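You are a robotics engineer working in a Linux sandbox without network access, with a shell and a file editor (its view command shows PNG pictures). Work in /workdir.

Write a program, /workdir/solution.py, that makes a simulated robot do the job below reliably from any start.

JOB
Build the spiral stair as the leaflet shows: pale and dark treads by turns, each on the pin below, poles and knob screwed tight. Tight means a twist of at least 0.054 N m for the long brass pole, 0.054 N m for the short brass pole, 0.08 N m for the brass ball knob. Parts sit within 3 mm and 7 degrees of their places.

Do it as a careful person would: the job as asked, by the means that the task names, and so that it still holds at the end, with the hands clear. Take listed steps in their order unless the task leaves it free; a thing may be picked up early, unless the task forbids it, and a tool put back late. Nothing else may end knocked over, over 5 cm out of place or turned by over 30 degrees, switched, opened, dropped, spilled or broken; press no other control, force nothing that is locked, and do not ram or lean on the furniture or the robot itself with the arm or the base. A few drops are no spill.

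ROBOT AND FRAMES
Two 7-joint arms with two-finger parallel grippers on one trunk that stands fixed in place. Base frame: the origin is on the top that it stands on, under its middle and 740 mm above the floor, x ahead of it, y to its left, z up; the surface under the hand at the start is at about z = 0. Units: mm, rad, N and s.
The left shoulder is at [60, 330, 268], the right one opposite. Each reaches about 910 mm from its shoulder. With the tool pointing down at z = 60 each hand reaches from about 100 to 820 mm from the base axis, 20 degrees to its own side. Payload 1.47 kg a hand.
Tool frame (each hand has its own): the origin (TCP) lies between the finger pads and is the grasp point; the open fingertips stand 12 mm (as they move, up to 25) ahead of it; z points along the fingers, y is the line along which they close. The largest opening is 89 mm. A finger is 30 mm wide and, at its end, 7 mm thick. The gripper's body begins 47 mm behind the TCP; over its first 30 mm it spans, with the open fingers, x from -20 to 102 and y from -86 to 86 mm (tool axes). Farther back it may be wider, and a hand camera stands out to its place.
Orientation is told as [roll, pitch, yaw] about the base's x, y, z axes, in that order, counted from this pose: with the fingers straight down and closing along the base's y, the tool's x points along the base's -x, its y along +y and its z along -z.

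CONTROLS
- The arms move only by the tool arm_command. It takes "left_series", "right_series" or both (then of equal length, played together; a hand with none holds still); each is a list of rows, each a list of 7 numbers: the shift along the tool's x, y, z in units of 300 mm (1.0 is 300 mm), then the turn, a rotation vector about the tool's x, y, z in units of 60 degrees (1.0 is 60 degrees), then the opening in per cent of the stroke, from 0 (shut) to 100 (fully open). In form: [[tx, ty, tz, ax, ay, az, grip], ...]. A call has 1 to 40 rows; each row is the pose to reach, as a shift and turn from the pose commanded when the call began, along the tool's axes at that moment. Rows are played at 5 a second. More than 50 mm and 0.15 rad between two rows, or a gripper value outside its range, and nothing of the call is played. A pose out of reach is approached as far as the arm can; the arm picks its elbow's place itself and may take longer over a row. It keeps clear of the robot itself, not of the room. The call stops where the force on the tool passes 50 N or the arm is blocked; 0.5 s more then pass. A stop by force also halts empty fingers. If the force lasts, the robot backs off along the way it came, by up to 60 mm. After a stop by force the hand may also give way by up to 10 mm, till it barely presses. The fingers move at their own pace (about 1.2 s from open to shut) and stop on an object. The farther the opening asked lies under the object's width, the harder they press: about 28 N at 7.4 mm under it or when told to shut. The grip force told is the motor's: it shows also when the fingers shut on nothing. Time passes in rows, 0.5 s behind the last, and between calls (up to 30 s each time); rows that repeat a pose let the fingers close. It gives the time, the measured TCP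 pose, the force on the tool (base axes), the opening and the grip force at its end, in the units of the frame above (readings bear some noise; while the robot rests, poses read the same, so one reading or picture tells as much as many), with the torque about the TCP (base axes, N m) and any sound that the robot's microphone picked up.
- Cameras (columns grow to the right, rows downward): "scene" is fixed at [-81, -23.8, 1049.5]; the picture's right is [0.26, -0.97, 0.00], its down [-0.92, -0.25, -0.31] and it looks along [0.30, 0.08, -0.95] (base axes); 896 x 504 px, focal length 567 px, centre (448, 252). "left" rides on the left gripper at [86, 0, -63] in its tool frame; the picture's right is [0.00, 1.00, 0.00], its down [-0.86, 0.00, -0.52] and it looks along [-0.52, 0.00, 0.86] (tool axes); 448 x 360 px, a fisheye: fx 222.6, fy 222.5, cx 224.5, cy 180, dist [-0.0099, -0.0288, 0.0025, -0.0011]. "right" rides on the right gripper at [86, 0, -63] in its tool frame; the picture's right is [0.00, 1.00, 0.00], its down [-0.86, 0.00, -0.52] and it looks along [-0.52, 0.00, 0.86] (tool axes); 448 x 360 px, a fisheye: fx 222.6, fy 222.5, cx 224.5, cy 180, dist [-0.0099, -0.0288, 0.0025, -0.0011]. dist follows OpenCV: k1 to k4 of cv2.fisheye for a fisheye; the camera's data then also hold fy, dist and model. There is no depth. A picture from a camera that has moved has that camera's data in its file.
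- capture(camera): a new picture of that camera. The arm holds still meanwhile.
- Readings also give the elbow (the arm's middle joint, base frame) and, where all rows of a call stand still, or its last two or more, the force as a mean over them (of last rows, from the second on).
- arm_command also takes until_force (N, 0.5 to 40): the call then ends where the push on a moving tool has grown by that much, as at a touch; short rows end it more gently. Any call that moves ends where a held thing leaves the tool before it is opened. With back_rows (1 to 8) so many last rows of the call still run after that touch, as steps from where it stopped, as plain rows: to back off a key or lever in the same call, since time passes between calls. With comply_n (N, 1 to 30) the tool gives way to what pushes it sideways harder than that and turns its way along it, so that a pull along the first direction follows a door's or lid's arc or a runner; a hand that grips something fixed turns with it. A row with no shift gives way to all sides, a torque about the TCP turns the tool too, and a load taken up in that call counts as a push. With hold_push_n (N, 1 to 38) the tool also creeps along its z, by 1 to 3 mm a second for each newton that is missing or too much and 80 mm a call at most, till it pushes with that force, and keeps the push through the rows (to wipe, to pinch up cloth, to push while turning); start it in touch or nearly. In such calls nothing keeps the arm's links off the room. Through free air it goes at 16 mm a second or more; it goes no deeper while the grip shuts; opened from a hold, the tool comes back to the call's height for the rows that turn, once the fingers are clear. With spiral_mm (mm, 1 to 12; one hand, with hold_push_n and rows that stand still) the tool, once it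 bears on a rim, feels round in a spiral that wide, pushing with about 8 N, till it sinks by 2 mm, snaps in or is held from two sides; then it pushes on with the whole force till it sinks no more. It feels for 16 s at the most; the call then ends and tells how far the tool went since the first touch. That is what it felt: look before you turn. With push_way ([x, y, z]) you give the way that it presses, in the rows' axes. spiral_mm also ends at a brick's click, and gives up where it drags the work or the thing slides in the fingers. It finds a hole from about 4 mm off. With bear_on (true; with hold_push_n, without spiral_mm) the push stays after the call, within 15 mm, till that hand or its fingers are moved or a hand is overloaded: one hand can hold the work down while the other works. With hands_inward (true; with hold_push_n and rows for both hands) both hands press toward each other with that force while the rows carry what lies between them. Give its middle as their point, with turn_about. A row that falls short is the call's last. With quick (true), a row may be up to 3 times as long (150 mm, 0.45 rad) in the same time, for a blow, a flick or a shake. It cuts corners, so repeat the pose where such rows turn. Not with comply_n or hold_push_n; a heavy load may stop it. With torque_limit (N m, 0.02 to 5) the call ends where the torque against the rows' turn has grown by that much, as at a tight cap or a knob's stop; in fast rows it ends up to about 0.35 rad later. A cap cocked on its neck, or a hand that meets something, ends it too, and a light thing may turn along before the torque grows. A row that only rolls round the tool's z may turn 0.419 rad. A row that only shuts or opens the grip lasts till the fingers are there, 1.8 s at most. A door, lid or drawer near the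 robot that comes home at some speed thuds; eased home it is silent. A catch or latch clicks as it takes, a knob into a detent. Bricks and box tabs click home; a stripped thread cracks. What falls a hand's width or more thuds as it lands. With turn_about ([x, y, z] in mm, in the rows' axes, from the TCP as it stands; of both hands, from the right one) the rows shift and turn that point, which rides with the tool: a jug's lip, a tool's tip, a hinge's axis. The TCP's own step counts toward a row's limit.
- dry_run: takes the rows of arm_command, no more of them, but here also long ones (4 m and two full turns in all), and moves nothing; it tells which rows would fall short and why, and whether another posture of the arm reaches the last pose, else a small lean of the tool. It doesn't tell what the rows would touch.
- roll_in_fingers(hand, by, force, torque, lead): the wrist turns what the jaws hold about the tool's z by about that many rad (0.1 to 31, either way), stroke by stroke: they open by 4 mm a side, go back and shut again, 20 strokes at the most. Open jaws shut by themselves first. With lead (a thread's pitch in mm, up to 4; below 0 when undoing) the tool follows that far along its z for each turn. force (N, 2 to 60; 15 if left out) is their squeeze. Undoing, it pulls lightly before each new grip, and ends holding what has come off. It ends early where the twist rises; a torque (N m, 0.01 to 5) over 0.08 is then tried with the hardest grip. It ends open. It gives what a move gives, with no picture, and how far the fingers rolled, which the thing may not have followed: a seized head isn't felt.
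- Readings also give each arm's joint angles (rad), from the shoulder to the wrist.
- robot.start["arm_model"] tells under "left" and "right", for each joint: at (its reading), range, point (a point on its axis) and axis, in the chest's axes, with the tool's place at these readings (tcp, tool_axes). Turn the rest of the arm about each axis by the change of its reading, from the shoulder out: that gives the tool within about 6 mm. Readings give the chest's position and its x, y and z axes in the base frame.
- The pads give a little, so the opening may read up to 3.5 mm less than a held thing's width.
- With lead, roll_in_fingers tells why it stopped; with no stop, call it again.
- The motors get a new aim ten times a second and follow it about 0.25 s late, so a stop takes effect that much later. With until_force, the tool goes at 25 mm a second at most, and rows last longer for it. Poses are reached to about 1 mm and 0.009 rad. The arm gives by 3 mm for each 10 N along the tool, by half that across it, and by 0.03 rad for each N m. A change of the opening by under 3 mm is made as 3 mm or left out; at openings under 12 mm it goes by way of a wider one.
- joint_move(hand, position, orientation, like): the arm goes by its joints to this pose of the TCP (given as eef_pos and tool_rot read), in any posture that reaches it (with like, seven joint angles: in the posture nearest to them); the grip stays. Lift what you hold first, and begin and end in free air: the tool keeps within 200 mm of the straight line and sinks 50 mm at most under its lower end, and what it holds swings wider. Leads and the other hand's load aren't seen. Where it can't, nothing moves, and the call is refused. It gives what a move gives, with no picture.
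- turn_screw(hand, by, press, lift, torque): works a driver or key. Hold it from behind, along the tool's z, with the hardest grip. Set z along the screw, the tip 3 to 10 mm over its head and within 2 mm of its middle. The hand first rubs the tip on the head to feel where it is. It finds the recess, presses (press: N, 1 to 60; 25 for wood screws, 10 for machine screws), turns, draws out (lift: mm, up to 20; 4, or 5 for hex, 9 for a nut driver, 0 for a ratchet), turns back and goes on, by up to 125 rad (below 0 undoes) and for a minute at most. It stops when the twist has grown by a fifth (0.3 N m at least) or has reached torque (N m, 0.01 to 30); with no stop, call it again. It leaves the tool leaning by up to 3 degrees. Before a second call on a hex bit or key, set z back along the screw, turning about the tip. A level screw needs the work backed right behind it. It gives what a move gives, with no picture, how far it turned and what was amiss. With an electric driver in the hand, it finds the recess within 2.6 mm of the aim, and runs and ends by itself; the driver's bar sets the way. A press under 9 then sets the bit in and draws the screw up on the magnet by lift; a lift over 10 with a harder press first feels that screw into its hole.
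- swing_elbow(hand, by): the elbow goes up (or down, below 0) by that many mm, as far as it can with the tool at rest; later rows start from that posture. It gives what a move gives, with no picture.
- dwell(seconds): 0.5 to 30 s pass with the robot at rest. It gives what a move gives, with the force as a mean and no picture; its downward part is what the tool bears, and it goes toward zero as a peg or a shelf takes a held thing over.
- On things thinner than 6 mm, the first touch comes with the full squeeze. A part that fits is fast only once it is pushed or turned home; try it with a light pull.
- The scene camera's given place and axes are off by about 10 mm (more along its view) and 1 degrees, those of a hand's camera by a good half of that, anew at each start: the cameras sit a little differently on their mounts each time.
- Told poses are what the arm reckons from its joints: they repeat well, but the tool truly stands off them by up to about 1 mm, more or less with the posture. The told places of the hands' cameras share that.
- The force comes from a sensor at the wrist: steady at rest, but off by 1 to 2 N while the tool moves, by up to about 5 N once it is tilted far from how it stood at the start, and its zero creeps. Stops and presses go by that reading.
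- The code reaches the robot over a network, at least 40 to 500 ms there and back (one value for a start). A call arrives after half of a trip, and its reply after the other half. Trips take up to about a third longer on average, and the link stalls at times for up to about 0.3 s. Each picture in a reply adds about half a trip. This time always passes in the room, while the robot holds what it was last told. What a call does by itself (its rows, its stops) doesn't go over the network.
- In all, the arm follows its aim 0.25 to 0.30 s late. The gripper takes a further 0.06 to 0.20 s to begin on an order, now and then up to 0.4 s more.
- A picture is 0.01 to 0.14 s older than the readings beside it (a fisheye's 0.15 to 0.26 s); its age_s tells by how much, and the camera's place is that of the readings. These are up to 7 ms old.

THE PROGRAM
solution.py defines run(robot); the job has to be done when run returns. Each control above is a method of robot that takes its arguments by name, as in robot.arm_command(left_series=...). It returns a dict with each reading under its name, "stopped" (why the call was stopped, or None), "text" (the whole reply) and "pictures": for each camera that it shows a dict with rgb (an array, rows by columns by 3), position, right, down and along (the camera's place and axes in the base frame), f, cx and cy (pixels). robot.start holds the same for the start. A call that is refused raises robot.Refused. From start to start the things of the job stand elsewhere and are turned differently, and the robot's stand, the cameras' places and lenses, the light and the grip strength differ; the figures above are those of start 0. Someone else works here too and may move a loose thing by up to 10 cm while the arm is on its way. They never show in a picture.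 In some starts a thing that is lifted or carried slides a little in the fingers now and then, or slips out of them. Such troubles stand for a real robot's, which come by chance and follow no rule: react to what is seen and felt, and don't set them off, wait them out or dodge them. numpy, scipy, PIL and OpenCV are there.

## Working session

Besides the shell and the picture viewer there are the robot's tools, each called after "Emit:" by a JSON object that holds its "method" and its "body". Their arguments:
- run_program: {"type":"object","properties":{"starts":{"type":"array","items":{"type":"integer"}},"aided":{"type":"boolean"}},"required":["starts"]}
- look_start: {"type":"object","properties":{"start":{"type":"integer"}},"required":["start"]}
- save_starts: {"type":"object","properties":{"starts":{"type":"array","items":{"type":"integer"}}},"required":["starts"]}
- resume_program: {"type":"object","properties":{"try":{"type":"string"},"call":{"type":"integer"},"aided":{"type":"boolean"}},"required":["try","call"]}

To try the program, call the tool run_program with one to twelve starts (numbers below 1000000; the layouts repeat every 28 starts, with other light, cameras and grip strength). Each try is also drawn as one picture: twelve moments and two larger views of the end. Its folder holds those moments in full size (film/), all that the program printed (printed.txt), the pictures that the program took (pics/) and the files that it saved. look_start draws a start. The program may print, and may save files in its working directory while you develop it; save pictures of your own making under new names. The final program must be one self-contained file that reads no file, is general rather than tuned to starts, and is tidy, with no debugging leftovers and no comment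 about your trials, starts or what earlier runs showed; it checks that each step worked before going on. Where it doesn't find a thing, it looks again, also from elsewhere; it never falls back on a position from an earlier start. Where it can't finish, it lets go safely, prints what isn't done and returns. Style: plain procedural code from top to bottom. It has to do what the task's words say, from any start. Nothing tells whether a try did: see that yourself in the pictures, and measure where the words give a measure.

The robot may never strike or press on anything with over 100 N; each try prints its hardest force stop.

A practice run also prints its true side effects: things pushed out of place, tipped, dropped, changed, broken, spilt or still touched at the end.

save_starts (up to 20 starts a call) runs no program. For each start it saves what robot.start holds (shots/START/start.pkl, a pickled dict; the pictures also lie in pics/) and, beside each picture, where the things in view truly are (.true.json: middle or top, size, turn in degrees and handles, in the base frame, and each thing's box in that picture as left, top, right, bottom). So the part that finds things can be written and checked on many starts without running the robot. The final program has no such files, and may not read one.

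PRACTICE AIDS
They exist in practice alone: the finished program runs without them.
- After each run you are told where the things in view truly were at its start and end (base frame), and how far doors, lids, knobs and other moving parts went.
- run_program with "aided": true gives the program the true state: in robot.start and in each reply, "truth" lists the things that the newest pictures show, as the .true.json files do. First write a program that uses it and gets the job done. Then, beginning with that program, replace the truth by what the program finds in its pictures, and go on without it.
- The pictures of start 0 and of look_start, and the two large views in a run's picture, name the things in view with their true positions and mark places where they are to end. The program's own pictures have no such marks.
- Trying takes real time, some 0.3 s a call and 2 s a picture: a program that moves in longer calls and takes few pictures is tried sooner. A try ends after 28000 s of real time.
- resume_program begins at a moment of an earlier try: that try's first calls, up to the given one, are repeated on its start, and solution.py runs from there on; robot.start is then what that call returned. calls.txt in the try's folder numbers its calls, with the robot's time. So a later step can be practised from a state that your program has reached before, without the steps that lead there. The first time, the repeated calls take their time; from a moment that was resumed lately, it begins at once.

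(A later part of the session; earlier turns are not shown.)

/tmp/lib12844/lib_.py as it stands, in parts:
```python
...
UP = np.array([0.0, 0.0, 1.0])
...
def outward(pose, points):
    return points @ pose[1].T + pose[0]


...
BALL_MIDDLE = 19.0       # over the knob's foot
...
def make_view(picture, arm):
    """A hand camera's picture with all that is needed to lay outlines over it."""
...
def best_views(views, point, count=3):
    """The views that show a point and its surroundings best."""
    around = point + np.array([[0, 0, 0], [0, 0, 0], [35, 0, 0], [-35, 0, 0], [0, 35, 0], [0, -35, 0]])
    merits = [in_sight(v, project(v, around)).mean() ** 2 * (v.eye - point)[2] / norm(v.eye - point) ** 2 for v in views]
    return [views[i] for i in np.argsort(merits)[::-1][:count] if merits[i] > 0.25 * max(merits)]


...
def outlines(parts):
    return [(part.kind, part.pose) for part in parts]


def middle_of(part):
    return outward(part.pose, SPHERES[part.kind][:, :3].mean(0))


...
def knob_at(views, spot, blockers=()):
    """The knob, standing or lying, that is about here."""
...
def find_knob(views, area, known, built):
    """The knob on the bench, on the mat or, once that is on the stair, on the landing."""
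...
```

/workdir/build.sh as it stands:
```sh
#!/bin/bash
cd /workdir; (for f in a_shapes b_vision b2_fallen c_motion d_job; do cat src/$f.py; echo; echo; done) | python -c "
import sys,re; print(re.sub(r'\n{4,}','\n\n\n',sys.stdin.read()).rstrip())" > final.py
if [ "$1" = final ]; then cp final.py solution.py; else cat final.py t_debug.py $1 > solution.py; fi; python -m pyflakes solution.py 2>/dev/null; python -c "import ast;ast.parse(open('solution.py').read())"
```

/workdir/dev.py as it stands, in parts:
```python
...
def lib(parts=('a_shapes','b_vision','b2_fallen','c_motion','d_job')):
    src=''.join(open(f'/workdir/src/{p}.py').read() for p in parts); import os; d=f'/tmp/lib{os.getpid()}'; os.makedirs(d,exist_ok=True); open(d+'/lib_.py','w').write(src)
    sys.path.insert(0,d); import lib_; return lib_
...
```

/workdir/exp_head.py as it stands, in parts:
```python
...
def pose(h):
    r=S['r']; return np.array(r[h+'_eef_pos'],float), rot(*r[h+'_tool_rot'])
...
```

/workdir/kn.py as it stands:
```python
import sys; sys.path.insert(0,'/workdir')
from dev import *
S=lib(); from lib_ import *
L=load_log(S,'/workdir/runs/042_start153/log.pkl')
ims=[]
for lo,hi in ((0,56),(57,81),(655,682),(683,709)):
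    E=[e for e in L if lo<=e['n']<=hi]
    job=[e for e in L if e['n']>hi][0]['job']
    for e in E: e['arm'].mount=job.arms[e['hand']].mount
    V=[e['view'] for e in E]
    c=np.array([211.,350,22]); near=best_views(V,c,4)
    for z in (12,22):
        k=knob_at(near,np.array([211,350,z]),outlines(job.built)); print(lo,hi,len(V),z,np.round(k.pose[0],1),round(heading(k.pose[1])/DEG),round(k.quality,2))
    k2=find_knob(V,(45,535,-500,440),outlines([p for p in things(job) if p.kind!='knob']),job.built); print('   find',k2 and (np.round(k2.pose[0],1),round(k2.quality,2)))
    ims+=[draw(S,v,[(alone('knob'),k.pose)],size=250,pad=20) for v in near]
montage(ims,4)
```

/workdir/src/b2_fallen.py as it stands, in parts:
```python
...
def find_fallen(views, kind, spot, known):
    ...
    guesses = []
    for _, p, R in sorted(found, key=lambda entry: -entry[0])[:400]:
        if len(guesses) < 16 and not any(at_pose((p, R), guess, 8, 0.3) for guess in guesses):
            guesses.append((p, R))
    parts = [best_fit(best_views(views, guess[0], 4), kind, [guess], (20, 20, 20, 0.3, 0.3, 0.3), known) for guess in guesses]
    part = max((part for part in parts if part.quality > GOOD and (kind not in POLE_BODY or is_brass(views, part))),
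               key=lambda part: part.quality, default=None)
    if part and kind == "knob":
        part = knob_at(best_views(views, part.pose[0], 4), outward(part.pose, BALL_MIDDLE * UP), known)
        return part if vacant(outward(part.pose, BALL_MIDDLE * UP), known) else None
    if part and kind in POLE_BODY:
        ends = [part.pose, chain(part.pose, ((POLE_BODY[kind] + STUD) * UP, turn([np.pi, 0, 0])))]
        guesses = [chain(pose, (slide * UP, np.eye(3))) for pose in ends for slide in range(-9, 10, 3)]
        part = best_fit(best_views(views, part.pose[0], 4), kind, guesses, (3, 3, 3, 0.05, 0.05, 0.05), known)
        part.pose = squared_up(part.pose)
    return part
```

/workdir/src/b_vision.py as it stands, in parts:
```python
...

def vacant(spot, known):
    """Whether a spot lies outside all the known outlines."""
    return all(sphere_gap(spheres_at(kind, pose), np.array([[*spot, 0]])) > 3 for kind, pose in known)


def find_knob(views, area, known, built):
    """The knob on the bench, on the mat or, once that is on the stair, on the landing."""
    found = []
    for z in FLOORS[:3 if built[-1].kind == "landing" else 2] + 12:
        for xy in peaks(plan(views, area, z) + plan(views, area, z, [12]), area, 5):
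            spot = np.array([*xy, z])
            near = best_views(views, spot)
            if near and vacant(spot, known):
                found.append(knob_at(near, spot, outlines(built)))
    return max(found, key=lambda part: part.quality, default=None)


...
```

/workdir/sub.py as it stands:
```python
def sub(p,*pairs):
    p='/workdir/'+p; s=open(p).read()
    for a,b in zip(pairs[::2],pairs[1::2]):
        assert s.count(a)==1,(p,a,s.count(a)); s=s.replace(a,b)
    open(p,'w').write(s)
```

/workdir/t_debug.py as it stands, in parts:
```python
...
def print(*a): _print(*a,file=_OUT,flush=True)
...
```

```bash
cd /workdir; cat > kn2.py <<'E'
import sys; sys.path.insert(0,'/workdir')
from dev import *
S=lib(); from lib_ import *
for d in sys.argv[1:]:
    L0=[e for e in pickle.load(open(d+'/log.pkl','rb'))]
    first=[e for e in L0 if e['where'][0]=='step'][0]; st=first['state']; R=Record
    arms={h:R(**a) for h,a in st['arms'].items()}
    built=[R(**p) for p in st['built']]; loose=[R(**p) for p in st['loose']]; fix=[R(**p) for p in st['fixtures']]
    V=[]
    for e in L0:
        if 'pic' in e and 'find_bench' in e['where']:
            a=R(**e['state']['arms'][e['hand']]); a.mount=arms[e['hand']].mount; V.append(make_view(e['pic'],a))
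    T=[t for e in L0 if e.get('truth') for t in e['truth'] if 'knob' in t['name']][0]
    x,y=st['bench']; t=time.time()
    k=find_knob(V,(x-230,x+260,y-470,y+470),outlines([p for p in built+loose+fix if p.kind!='knob']),built); t=time.time()-t
    err=outward(k.pose,15.5*UP)-T['centre']
    k2=knob_at(best_views(V,middle_of(k)),middle_of(k),outlines(built)); err2=outward(k2.pose,15.5*UP)-T['centre']
    print(d[5:],len(V),f"{t:.0f}s q{k.quality:.2f} err{np.round(err)} y{np.degrees(np.arctan2(*k.pose[1][1::-1,2])):.0f} | q{k2.quality:.2f} err{np.round(err2)} y{np.degrees(np.arctan2(*k2.pose[1][1::-1,2])):.0f}",flush=True)
E
export OMP_NUM_THREADS=1 OPENBLAS_NUM_THREADS=1; (python kn2.py runs/042_* runs/039_* > /tmp/k1.txt 2>&1 &  python kn2.py runs/040_* runs/034_* > /tmp/k2.txt 2>&1; wait); cat /tmp/k1.txt /tmp/k2.txt
```

```text
042_start134 12 5s q0.81 err[0. 0. 0.] y-33 | q0.81 err[0. 0. 0.] y-34
042_start141 12 6s q0.80 err[-1. -1.  0.] y-6 | q0.80 err[-1. -1.  0.] y-6
042_start145 12 4s q0.82 err[-0. -1.  0.] y-56 | q0.82 err[-0. -1.  0.] y-56
042_start146 12 4s q0.72 err[0. 0. 0.] y57 | q0.72 err[0. 0. 0.] y57
042_start147 12 3s q0.68 err[-0.  1.  0.] y127 | q0.68 err[-0.  1.  0.] y127
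042_start148 12 4s q0.82 err[1. 0. 0.] y18 | q0.82 err[1. 0. 0.] y19
042_start149 12 4s q0.70 err[-1.  1.  0.] y172 | q0.71 err[-1.  1.  0.] y172
042_start150 12 3s q0.68 err[2. 0. 0.] y67 | q0.68 err[ 2. -0.  0.] y67
042_start151 12 4s q0.82 err[-1.  1.  0.] y-156 | q0.82 err[-1.  1.  0.] y-156
042_start152 12 4s q0.81 err[ 0. -1.  0.] y-69 | q0.81 err[ 0. -1.  0.] y-68
042_start153 12 4s q0.47 err[ 5. -5.  4.] y-48 | q0.49 err[ 4. -2.  0.] y-71
042_start154 12 5s q0.70 err[-1.  2.  0.] y-63 | q0.70 err[-2.  2.  0.] y-63
039_start112 12 5s q0.64 err[-1. -1.  0.] y100 | q0.63 err[-1. -1.  0.] y100
039_start119 12 4s q0.65 err[-2.  0.  0.] y126 | q0.65 err[-2.  0.  0.] y128
039_start123 12 4s q0.83 err[ 1. -1.  0.] y-156 | q0.83 err[ 1. -1.  0.] y-156
039_start124 12 5s q0.82 err[ 1. -1.  0.] y-69 | q0.82 err[ 1. -1.  0.] y-69
039_start125 12 5s q0.64 err[ 1. -1.  0.] y95 | q0.64 err[ 1. -1.  0.] y95
039_start126 12 5s q0.67 err[1. 0. 0.] y-62 | q0.68 err[1. 0. 0.] y-63
039_start127 12 5s q0.79 err[-1.  0. -1.] y-49 | q0.79 err[-1.  0. -1.] y-47
039_start128 12 5s q0.69 err[-1.  1.  0.] y38 | q0.70 err[-1.  1.  0.] y38
039_start129 12 4s q0.68 err[-0. -2. -1.] y-41 | q0.68 err[-0. -2. -1.] y-40
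039_start130 12 4s q0.63 err[1. 1. 0.] y154 | q0.63 err[1. 0. 0.] y154
039_start131 12 4s q0.59 err[-1. -1.  0.] y62 | q0.59 err[-1. -1.  0.] y63
039_start132 12 4s q0.70 err[-1. -2.  0.] y79 | q0.70 err[-1. -2.  0.] y79
040_start133 12 4s q0.71 err[-1. -1.  0.] y-167 | q0.71 err[-1. -1.  0.] y-167
040_start134 12 5s q0.82 err[0. 0. 0.] y-34 | q0.81 err[0. 0. 0.] y-35
040_start135 12 3s q0.64 err[-1.  0.  0.] y117 | q0.64 err[-1.  0.  0.] y117
040_start136 12 4s q0.69 err[-1.  1.  0.] y-3 | q0.69 err[-1.  1.  0.] y-2
040_start137 12 4s q0.80 err[ 1. -1. -1.] y-62 | q0.80 err[ 1. -1. -1.] y-61
040_start138 12 4s q0.74 err[-0.  0.  0.] y11 | q0.75 err[-0.  0.  0.] y11
040_start139 12 4s q0.54 err[ 1. -3.  0.] y-88 | q0.65 err[-1. -0.  0.] y75
040_start140 12 5s q0.66 err[-2. -0.  0.] y101 | q0.66 err[-2.  0.  0.] y101
040_start141 12 4s q0.79 err[-1. -1.  0.] y-6 | q0.79 err[-1. -1.  0.] y-6
040_start142 12 4s q0.71 err[2. 0. 0.] y75 | q0.72 err[2. 0. 0.] y77
040_start143 12 4s q0.77 err[ 2. -1.  0.] y-120 | q0.77 err[ 2. -1.  0.] y-120
040_start144 12 5s q0.72 err[-1. -2.  0.] y25 | q0.72 err[-1. -2.  0.] y25
034_start29 12 5s q0.78 err[-0. -0.  0.] y-6 | q0.78 err[-0. -0.  0.] y-6
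034_start33 12 5s q0.80 err[-1.  0.  0.] y-56 | q0.80 err[-1.  0.  0.] y-56
034_start57 12 5s q0.76 err[-1. -2.  0.] y-6 | q0.75 err[-1. -2.  0.] y-7
034_start58 12 5s q0.74 err[ 2. -0.  0.] y76 | q0.74 err[ 2. -0.  0.] y77
034_start61 12 5s q0.82 err[ 2. -2.  0.] y-57 | q0.82 err[ 2. -2.  0.] y-57
034_start68 12 5s q0.79 err[-0. -0.  0.] y-68 | q0.79 err[-0. -0.  0.] y-67
034_start69 12 4s q0.50 err[ 4. -2.  0.] y-63 | q0.65 err[ 0. -0.  0.] y95
034_start71 12 4s q0.81 err[-1. -1. -1.] y-68 | q0.81 err[-1. -1. -1.] y-68
034_start72 12 4s q0.68 err[0. 1. 0.] y37 | q0.68 err[0. 1. 0.] y37
034_start73 12 4s q0.68 err[-2. -0. -1.] y-62 | q0.68 err[-2. -0. -1.] y-62
034_start74 12 4s q0.65 err[ 2. -1.  0.] y155 | q0.65 err[ 2. -1.  0.] y155
034_start83 12 4s q0.71 err[ 0. -0.  0.] y78 | q0.72 err[ 0. -0.  0.] y79
```

```bash
cd /workdir; cp -r src src_042; python - <<'E'
from sub import sub
sub('src/b_vision.py','''def vacant(spot, known):''','''def knob_near(views, spot, blockers):
    """The knob that is roughly here, on whichever floor it shows best."""
    near = best_views(views, spot, 4)
    return max((knob_at(near, spot + shift, blockers) for shift in product((-3, 3), (-3, 3), (-6, 6))),
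               key=lambda part: part.quality)


def vacant(spot, known):''',
'''                found.append(knob_at(near, spot, outlines(built)))
    return max(found, key=lambda part: part.quality, default=None)''','''                found.append(knob_at(near, spot, outlines(built)))
    best = max(found, key=lambda part: part.quality, default=None)
    return best and knob_near(views, middle_of(best), outlines(built))''')
sub('src/b2_fallen.py','''        part = knob_at(best_views(views, part.pose[0], 4), outward(part.pose, BALL_MIDDLE * UP), known)
''','''        part = knob_near(views, middle_of(part), known)
''')
E
grep -n "^from\|^import" src/*.py; sed -i 's/    k2=knob_at.*/    k2=k;err2=err/' kn2.py
export OMP_NUM_THREADS=1 OPENBLAS_NUM_THREADS=1; (python kn2.py runs/042_* runs/039_* > /tmp/k1.txt 2>&1 &  python kn2.py runs/040_* runs/034_* > /tmp/k2.txt 2>&1; wait); cat /tmp/k1.txt /tmp/k2.txt | cut -d'|' -f1 | paste - -; python kn.py
```

```text
src/a_shapes.py:6:from itertools import product
src/a_shapes.py:7:from types import SimpleNamespace as Record
src/a_shapes.py:9:import cv2
src/a_shapes.py:10:import numpy as np
src/a_shapes.py:11:from scipy.spatial.distance import cdist
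src/a_shapes.py:12:from scipy.spatial.transform import Rotation
042_start134 12 11s q0.81 err[0. 0. 0.] y-35 	042_start141 12 12s q0.80 err[-1. -1.  0.] y-7 
042_start145 12 9s q0.80 err[-0. -1.  0.] y-56 	042_start146 12 10s q0.72 err[0. 0. 0.] y57 
042_start147 12 10s q0.68 err[-0.  1.  0.] y126 	042_start148 12 10s q0.80 err[1. 0. 0.] y18 
042_start149 12 12s q0.70 err[-1.  1.  0.] y172 	042_start150 12 12s q0.64 err[2. 0. 0.] y67 
042_start151 12 12s q0.84 err[-1.  1.  0.] y-156 	042_start152 12 12s q0.82 err[ 1. -1.  0.] y-69 
042_start153 12 12s q0.55 err[ 2. -0.  0.] y95 	042_start154 12 11s q0.66 err[-1.  2.  0.] y-62 
039_start112 12 12s q0.60 err[-1. -2.  0.] y100 	039_start119 12 9s q0.59 err[-2.  1.  0.] y127 
039_start123 12 9s q0.84 err[ 1. -1.  0.] y-156 	039_start124 12 9s q0.82 err[ 1. -1.  0.] y-70 
039_start125 12 9s q0.66 err[ 2. -1.  0.] y93 	039_start126 12 10s q0.67 err[1. 0. 0.] y-64 
039_start127 12 9s q0.81 err[-1.  0. -1.] y-52 	039_start128 12 9s q0.68 err[-1.  1.  0.] y38 
039_start129 12 9s q0.62 err[-1. -2. -1.] y-77 	039_start130 12 11s q0.61 err[0. 0. 0.] y154 
039_start131 12 11s q0.59 err[-1. -1.  0.] y62 	039_start132 12 12s q0.68 err[-1. -2.  0.] y80 
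040_start133 12 10s q0.69 err[-1. -1.  0.] y-167 	040_start134 12 12s q0.82 err[0. 0. 0.] y-35 
040_start135 12 9s q0.61 err[-1. -0.  0.] y117 	040_start136 12 10s q0.67 err[-1.  1.  0.] y-4 
040_start137 12 10s q0.78 err[ 1. -1. -1.] y-52 	040_start138 12 10s q0.71 err[-1.  0.  0.] y12 
040_start139 12 12s q0.64 err[-1. -1.  0.] y76 	040_start140 12 13s q0.62 err[-3.  0.  0.] y101 
040_start141 12 14s q0.78 err[-1. -1.  0.] y-7 	040_start142 12 12s q0.70 err[2. 0. 0.] y77 
040_start143 12 12s q0.74 err[ 2. -0.  0.] y-120 	040_start144 12 12s q0.68 err[-1. -2.  0.] y22 
034_start29 12 11s q0.78 err[-0. -0.  0.] y-6 	034_start33 12 10s q0.72 err[-1.  0.  0.] y-56 
034_start57 12 9s q0.76 err[-1. -2.  0.] y-7 	034_start58 12 9s q0.71 err[ 2. -0.  0.] y77 
034_start61 12 9s q0.79 err[ 2. -2.  0.] y-57 	034_start68 12 10s q0.79 err[-0. -1.  0.] y-70 
034_start69 12 8s q0.63 err[ 0. -0.  0.] y95 	034_start71 12 8s q0.81 err[-1. -1. -1.] y-68 
034_start72 12 9s q0.67 err[0. 1. 0.] y39 	034_start73 12 11s q0.61 err[-2. -0. -1.] y-72 
034_start74 12 11s q0.63 err[ 3. -1.  0.] y157 	034_start83 12 12s q0.73 err[ 0. -0.  0.] y78 
0 56 12 12 [204.5 356.5   9. ] -68 0.24
0 56 12 22 [205.  352.4  19. ] -48 0.13
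   find (array([207.6, 352. ,   9. ]), np.float64(0.32))
57 81 6 12 [212.7 331.5   9. ] 91 0.44
57 81 6 22 [213.2 330.3  19. ] 91 0.55
   find (array([213.8, 330.3,  19. ]), np.float64(0.56))
655 682 7 12 [211.8 349.8   0. ] 0 0.43
655 682 7 22 [213.9 330.4  19. ] 96 0.53
   find (array([213.9, 330.4,  19. ]), np.float64(0.53))
683 709 6 12 [212.8 330.9   9. ] 91 0.45
683 709 6 22 [213.5 330.1  19. ] 93 0.6
   find (array([213.5, 330.2,  19. ]), np.float64(0.6))
```

```bash
cd /workdir; python - <<'E'
from sub import sub
sub('src/b_vision.py','''    near = best_views(views, spot, 4)
    return max((knob_at(near, spot + shift''','''    near = best_views(views, spot)
    return max((knob_at(near, spot + shift''')
E
export OMP_NUM_THREADS=1 OPENBLAS_NUM_THREADS=1; (python kn2.py runs/042_* runs/039_* > /tmp/k1.txt 2>&1 &  python kn2.py runs/040_* runs/034_* > /tmp/k2.txt 2>&1; wait); cat /tmp/k1.txt /tmp/k2.txt | cut -d'|' -f1 | paste - -; python kn.py | grep find; for s in 039_start129 040_start137 034_start73 042_start154; do grep "choose knob" -A1 runs/$s/debug.txt | cut -c1-100; done
```

```text
042_start134 12 10s q0.81 err[0. 0. 0.] y-33 	042_start141 12 11s q0.80 err[-1. -1.  0.] y-6 
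042_start145 12 11s q0.83 err[-0. -1.  0.] y-56 	042_start146 12 11s q0.72 err[0. 0. 0.] y57 
042_start147 12 10s q0.68 err[-0.  1.  0.] y127 	042_start148 12 10s q0.82 err[1. 0. 0.] y19 
042_start149 12 10s q0.71 err[-1.  1.  0.] y171 	042_start150 12 10s q0.68 err[2. 0. 0.] y66 
042_start151 12 11s q0.82 err[-1.  1.  0.] y-156 	042_start152 12 10s q0.81 err[ 0. -1.  0.] y-69 
042_start153 12 10s q0.57 err[ 2. -0.  0.] y94 	042_start154 12 9s q0.70 err[-1.  2.  0.] y-63 
039_start112 12 9s q0.64 err[-1. -1.  0.] y100 	039_start119 12 10s q0.65 err[-2.  0.  0.] y128 
039_start123 12 9s q0.83 err[ 1. -1.  0.] y-156 	039_start124 12 10s q0.82 err[ 1. -1.  0.] y-70 
039_start125 12 10s q0.64 err[ 1. -1.  0.] y95 	039_start126 12 10s q0.68 err[1. 0. 0.] y-62 
039_start127 12 10s q0.79 err[-1.  0. -1.] y-48 	039_start128 12 10s q0.70 err[-1.  1.  0.] y38 
039_start129 12 8s q0.68 err[-0. -2. -1.] y-43 	039_start130 12 8s q0.63 err[1. 0. 0.] y154 
039_start131 12 8s q0.59 err[-1. -1.  0.] y62 	039_start132 12 8s q0.70 err[-1. -2.  0.] y80 
040_start133 12 9s q0.71 err[-1. -1.  0.] y-167 	040_start134 12 11s q0.82 err[0. 0. 0.] y-34 
040_start135 12 10s q0.64 err[-1. -0.  0.] y117 	040_start136 12 10s q0.69 err[-1.  1.  0.] y-3 
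040_start137 12 10s q0.80 err[ 1. -1. -1.] y-60 	040_start138 12 10s q0.74 err[-0.  0.  0.] y11 
040_start139 12 10s q0.65 err[-1. -0.  0.] y75 	040_start140 12 11s q0.66 err[-2. -0.  0.] y102 
040_start141 12 12s q0.79 err[-1. -1.  0.] y-6 	040_start142 12 10s q0.72 err[2. 0. 0.] y77 
040_start143 12 10s q0.77 err[ 2. -1.  0.] y-120 	040_start144 12 11s q0.72 err[-1. -2.  0.] y25 
034_start29 12 9s q0.78 err[-0. -0.  0.] y-6 	034_start33 12 10s q0.80 err[-1.  0.  0.] y-56 
034_start57 12 10s q0.76 err[-1. -2.  0.] y-6 	034_start58 12 10s q0.74 err[ 2. -0.  0.] y76 
034_start61 12 9s q0.82 err[ 2. -2.  0.] y-57 	034_start68 12 10s q0.79 err[-0. -0.  0.] y-68 
034_start69 12 9s q0.65 err[ 0. -0.  0.] y95 	034_start71 12 9s q0.81 err[-1. -1. -1.] y-68 
034_start72 12 8s q0.68 err[0. 1. 0.] y37 	034_start73 12 7s q0.68 err[-2. -0. -1.] y-61 
034_start74 12 8s q0.65 err[ 3. -1.  0.] y154 	034_start83 12 8s q0.71 err[ 0. -0.  0.] y78 
   find (array([207.4, 351.9,   9. ]), np.float64(0.41))
   find (array([213.8, 330.3,  19. ]), np.float64(0.56))
   find (array([213.9, 330.4,  19. ]), np.float64(0.53))
   find (array([213.5, 330.2,  19. ]), np.float64(0.6))
  [586] choose knob: [294.7, 336.0, -0.0] y-0.0 l0.0 0.4s left y90 l0 w24
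  [596] pick_up [294.9, 337.8, -0.0] y-0.0 l0.0 q0.44 w23.2
  [638] choose knob: [290.7, 263.8, 10.0] y-0.0 l0.0 0.3s left y-0 l0 w24
  [649] pick_up [290.3, 264.5, 10.0] y-0.0 l0.0 q0.69 w23.2
  [563] choose knob: [293.4, 337.8, -0.0] y-0.0 l0.0 0.3s left y90 l0 w24
  [573] pick_up [294.2, 338.5, -0.0] y-0.0 l0.0 q0.49 w23.2
  [589] choose knob: [328.6, 324.3, 19.0] y-62.9 l81.0 0.7s left y180 l53 w24 to [285.6, 174.5, 10.0
    599 arm_command ['time: 1477.0', 'stopped in row 5 (left hand): the held thing left the tool; th
--
  [638] choose knob: [327.1, 315.5, 19.0] y-69.9 l81.0 0.7s left y180 l53 w24 to [285.6, 174.5, 10.0
  [647] feel True off [0.2, -0.3, 1.1] F[0.1, -0.4, 0.7] w40.3
```

```bash
cd /workdir; ./build.sh
```

```text
(no output)
```

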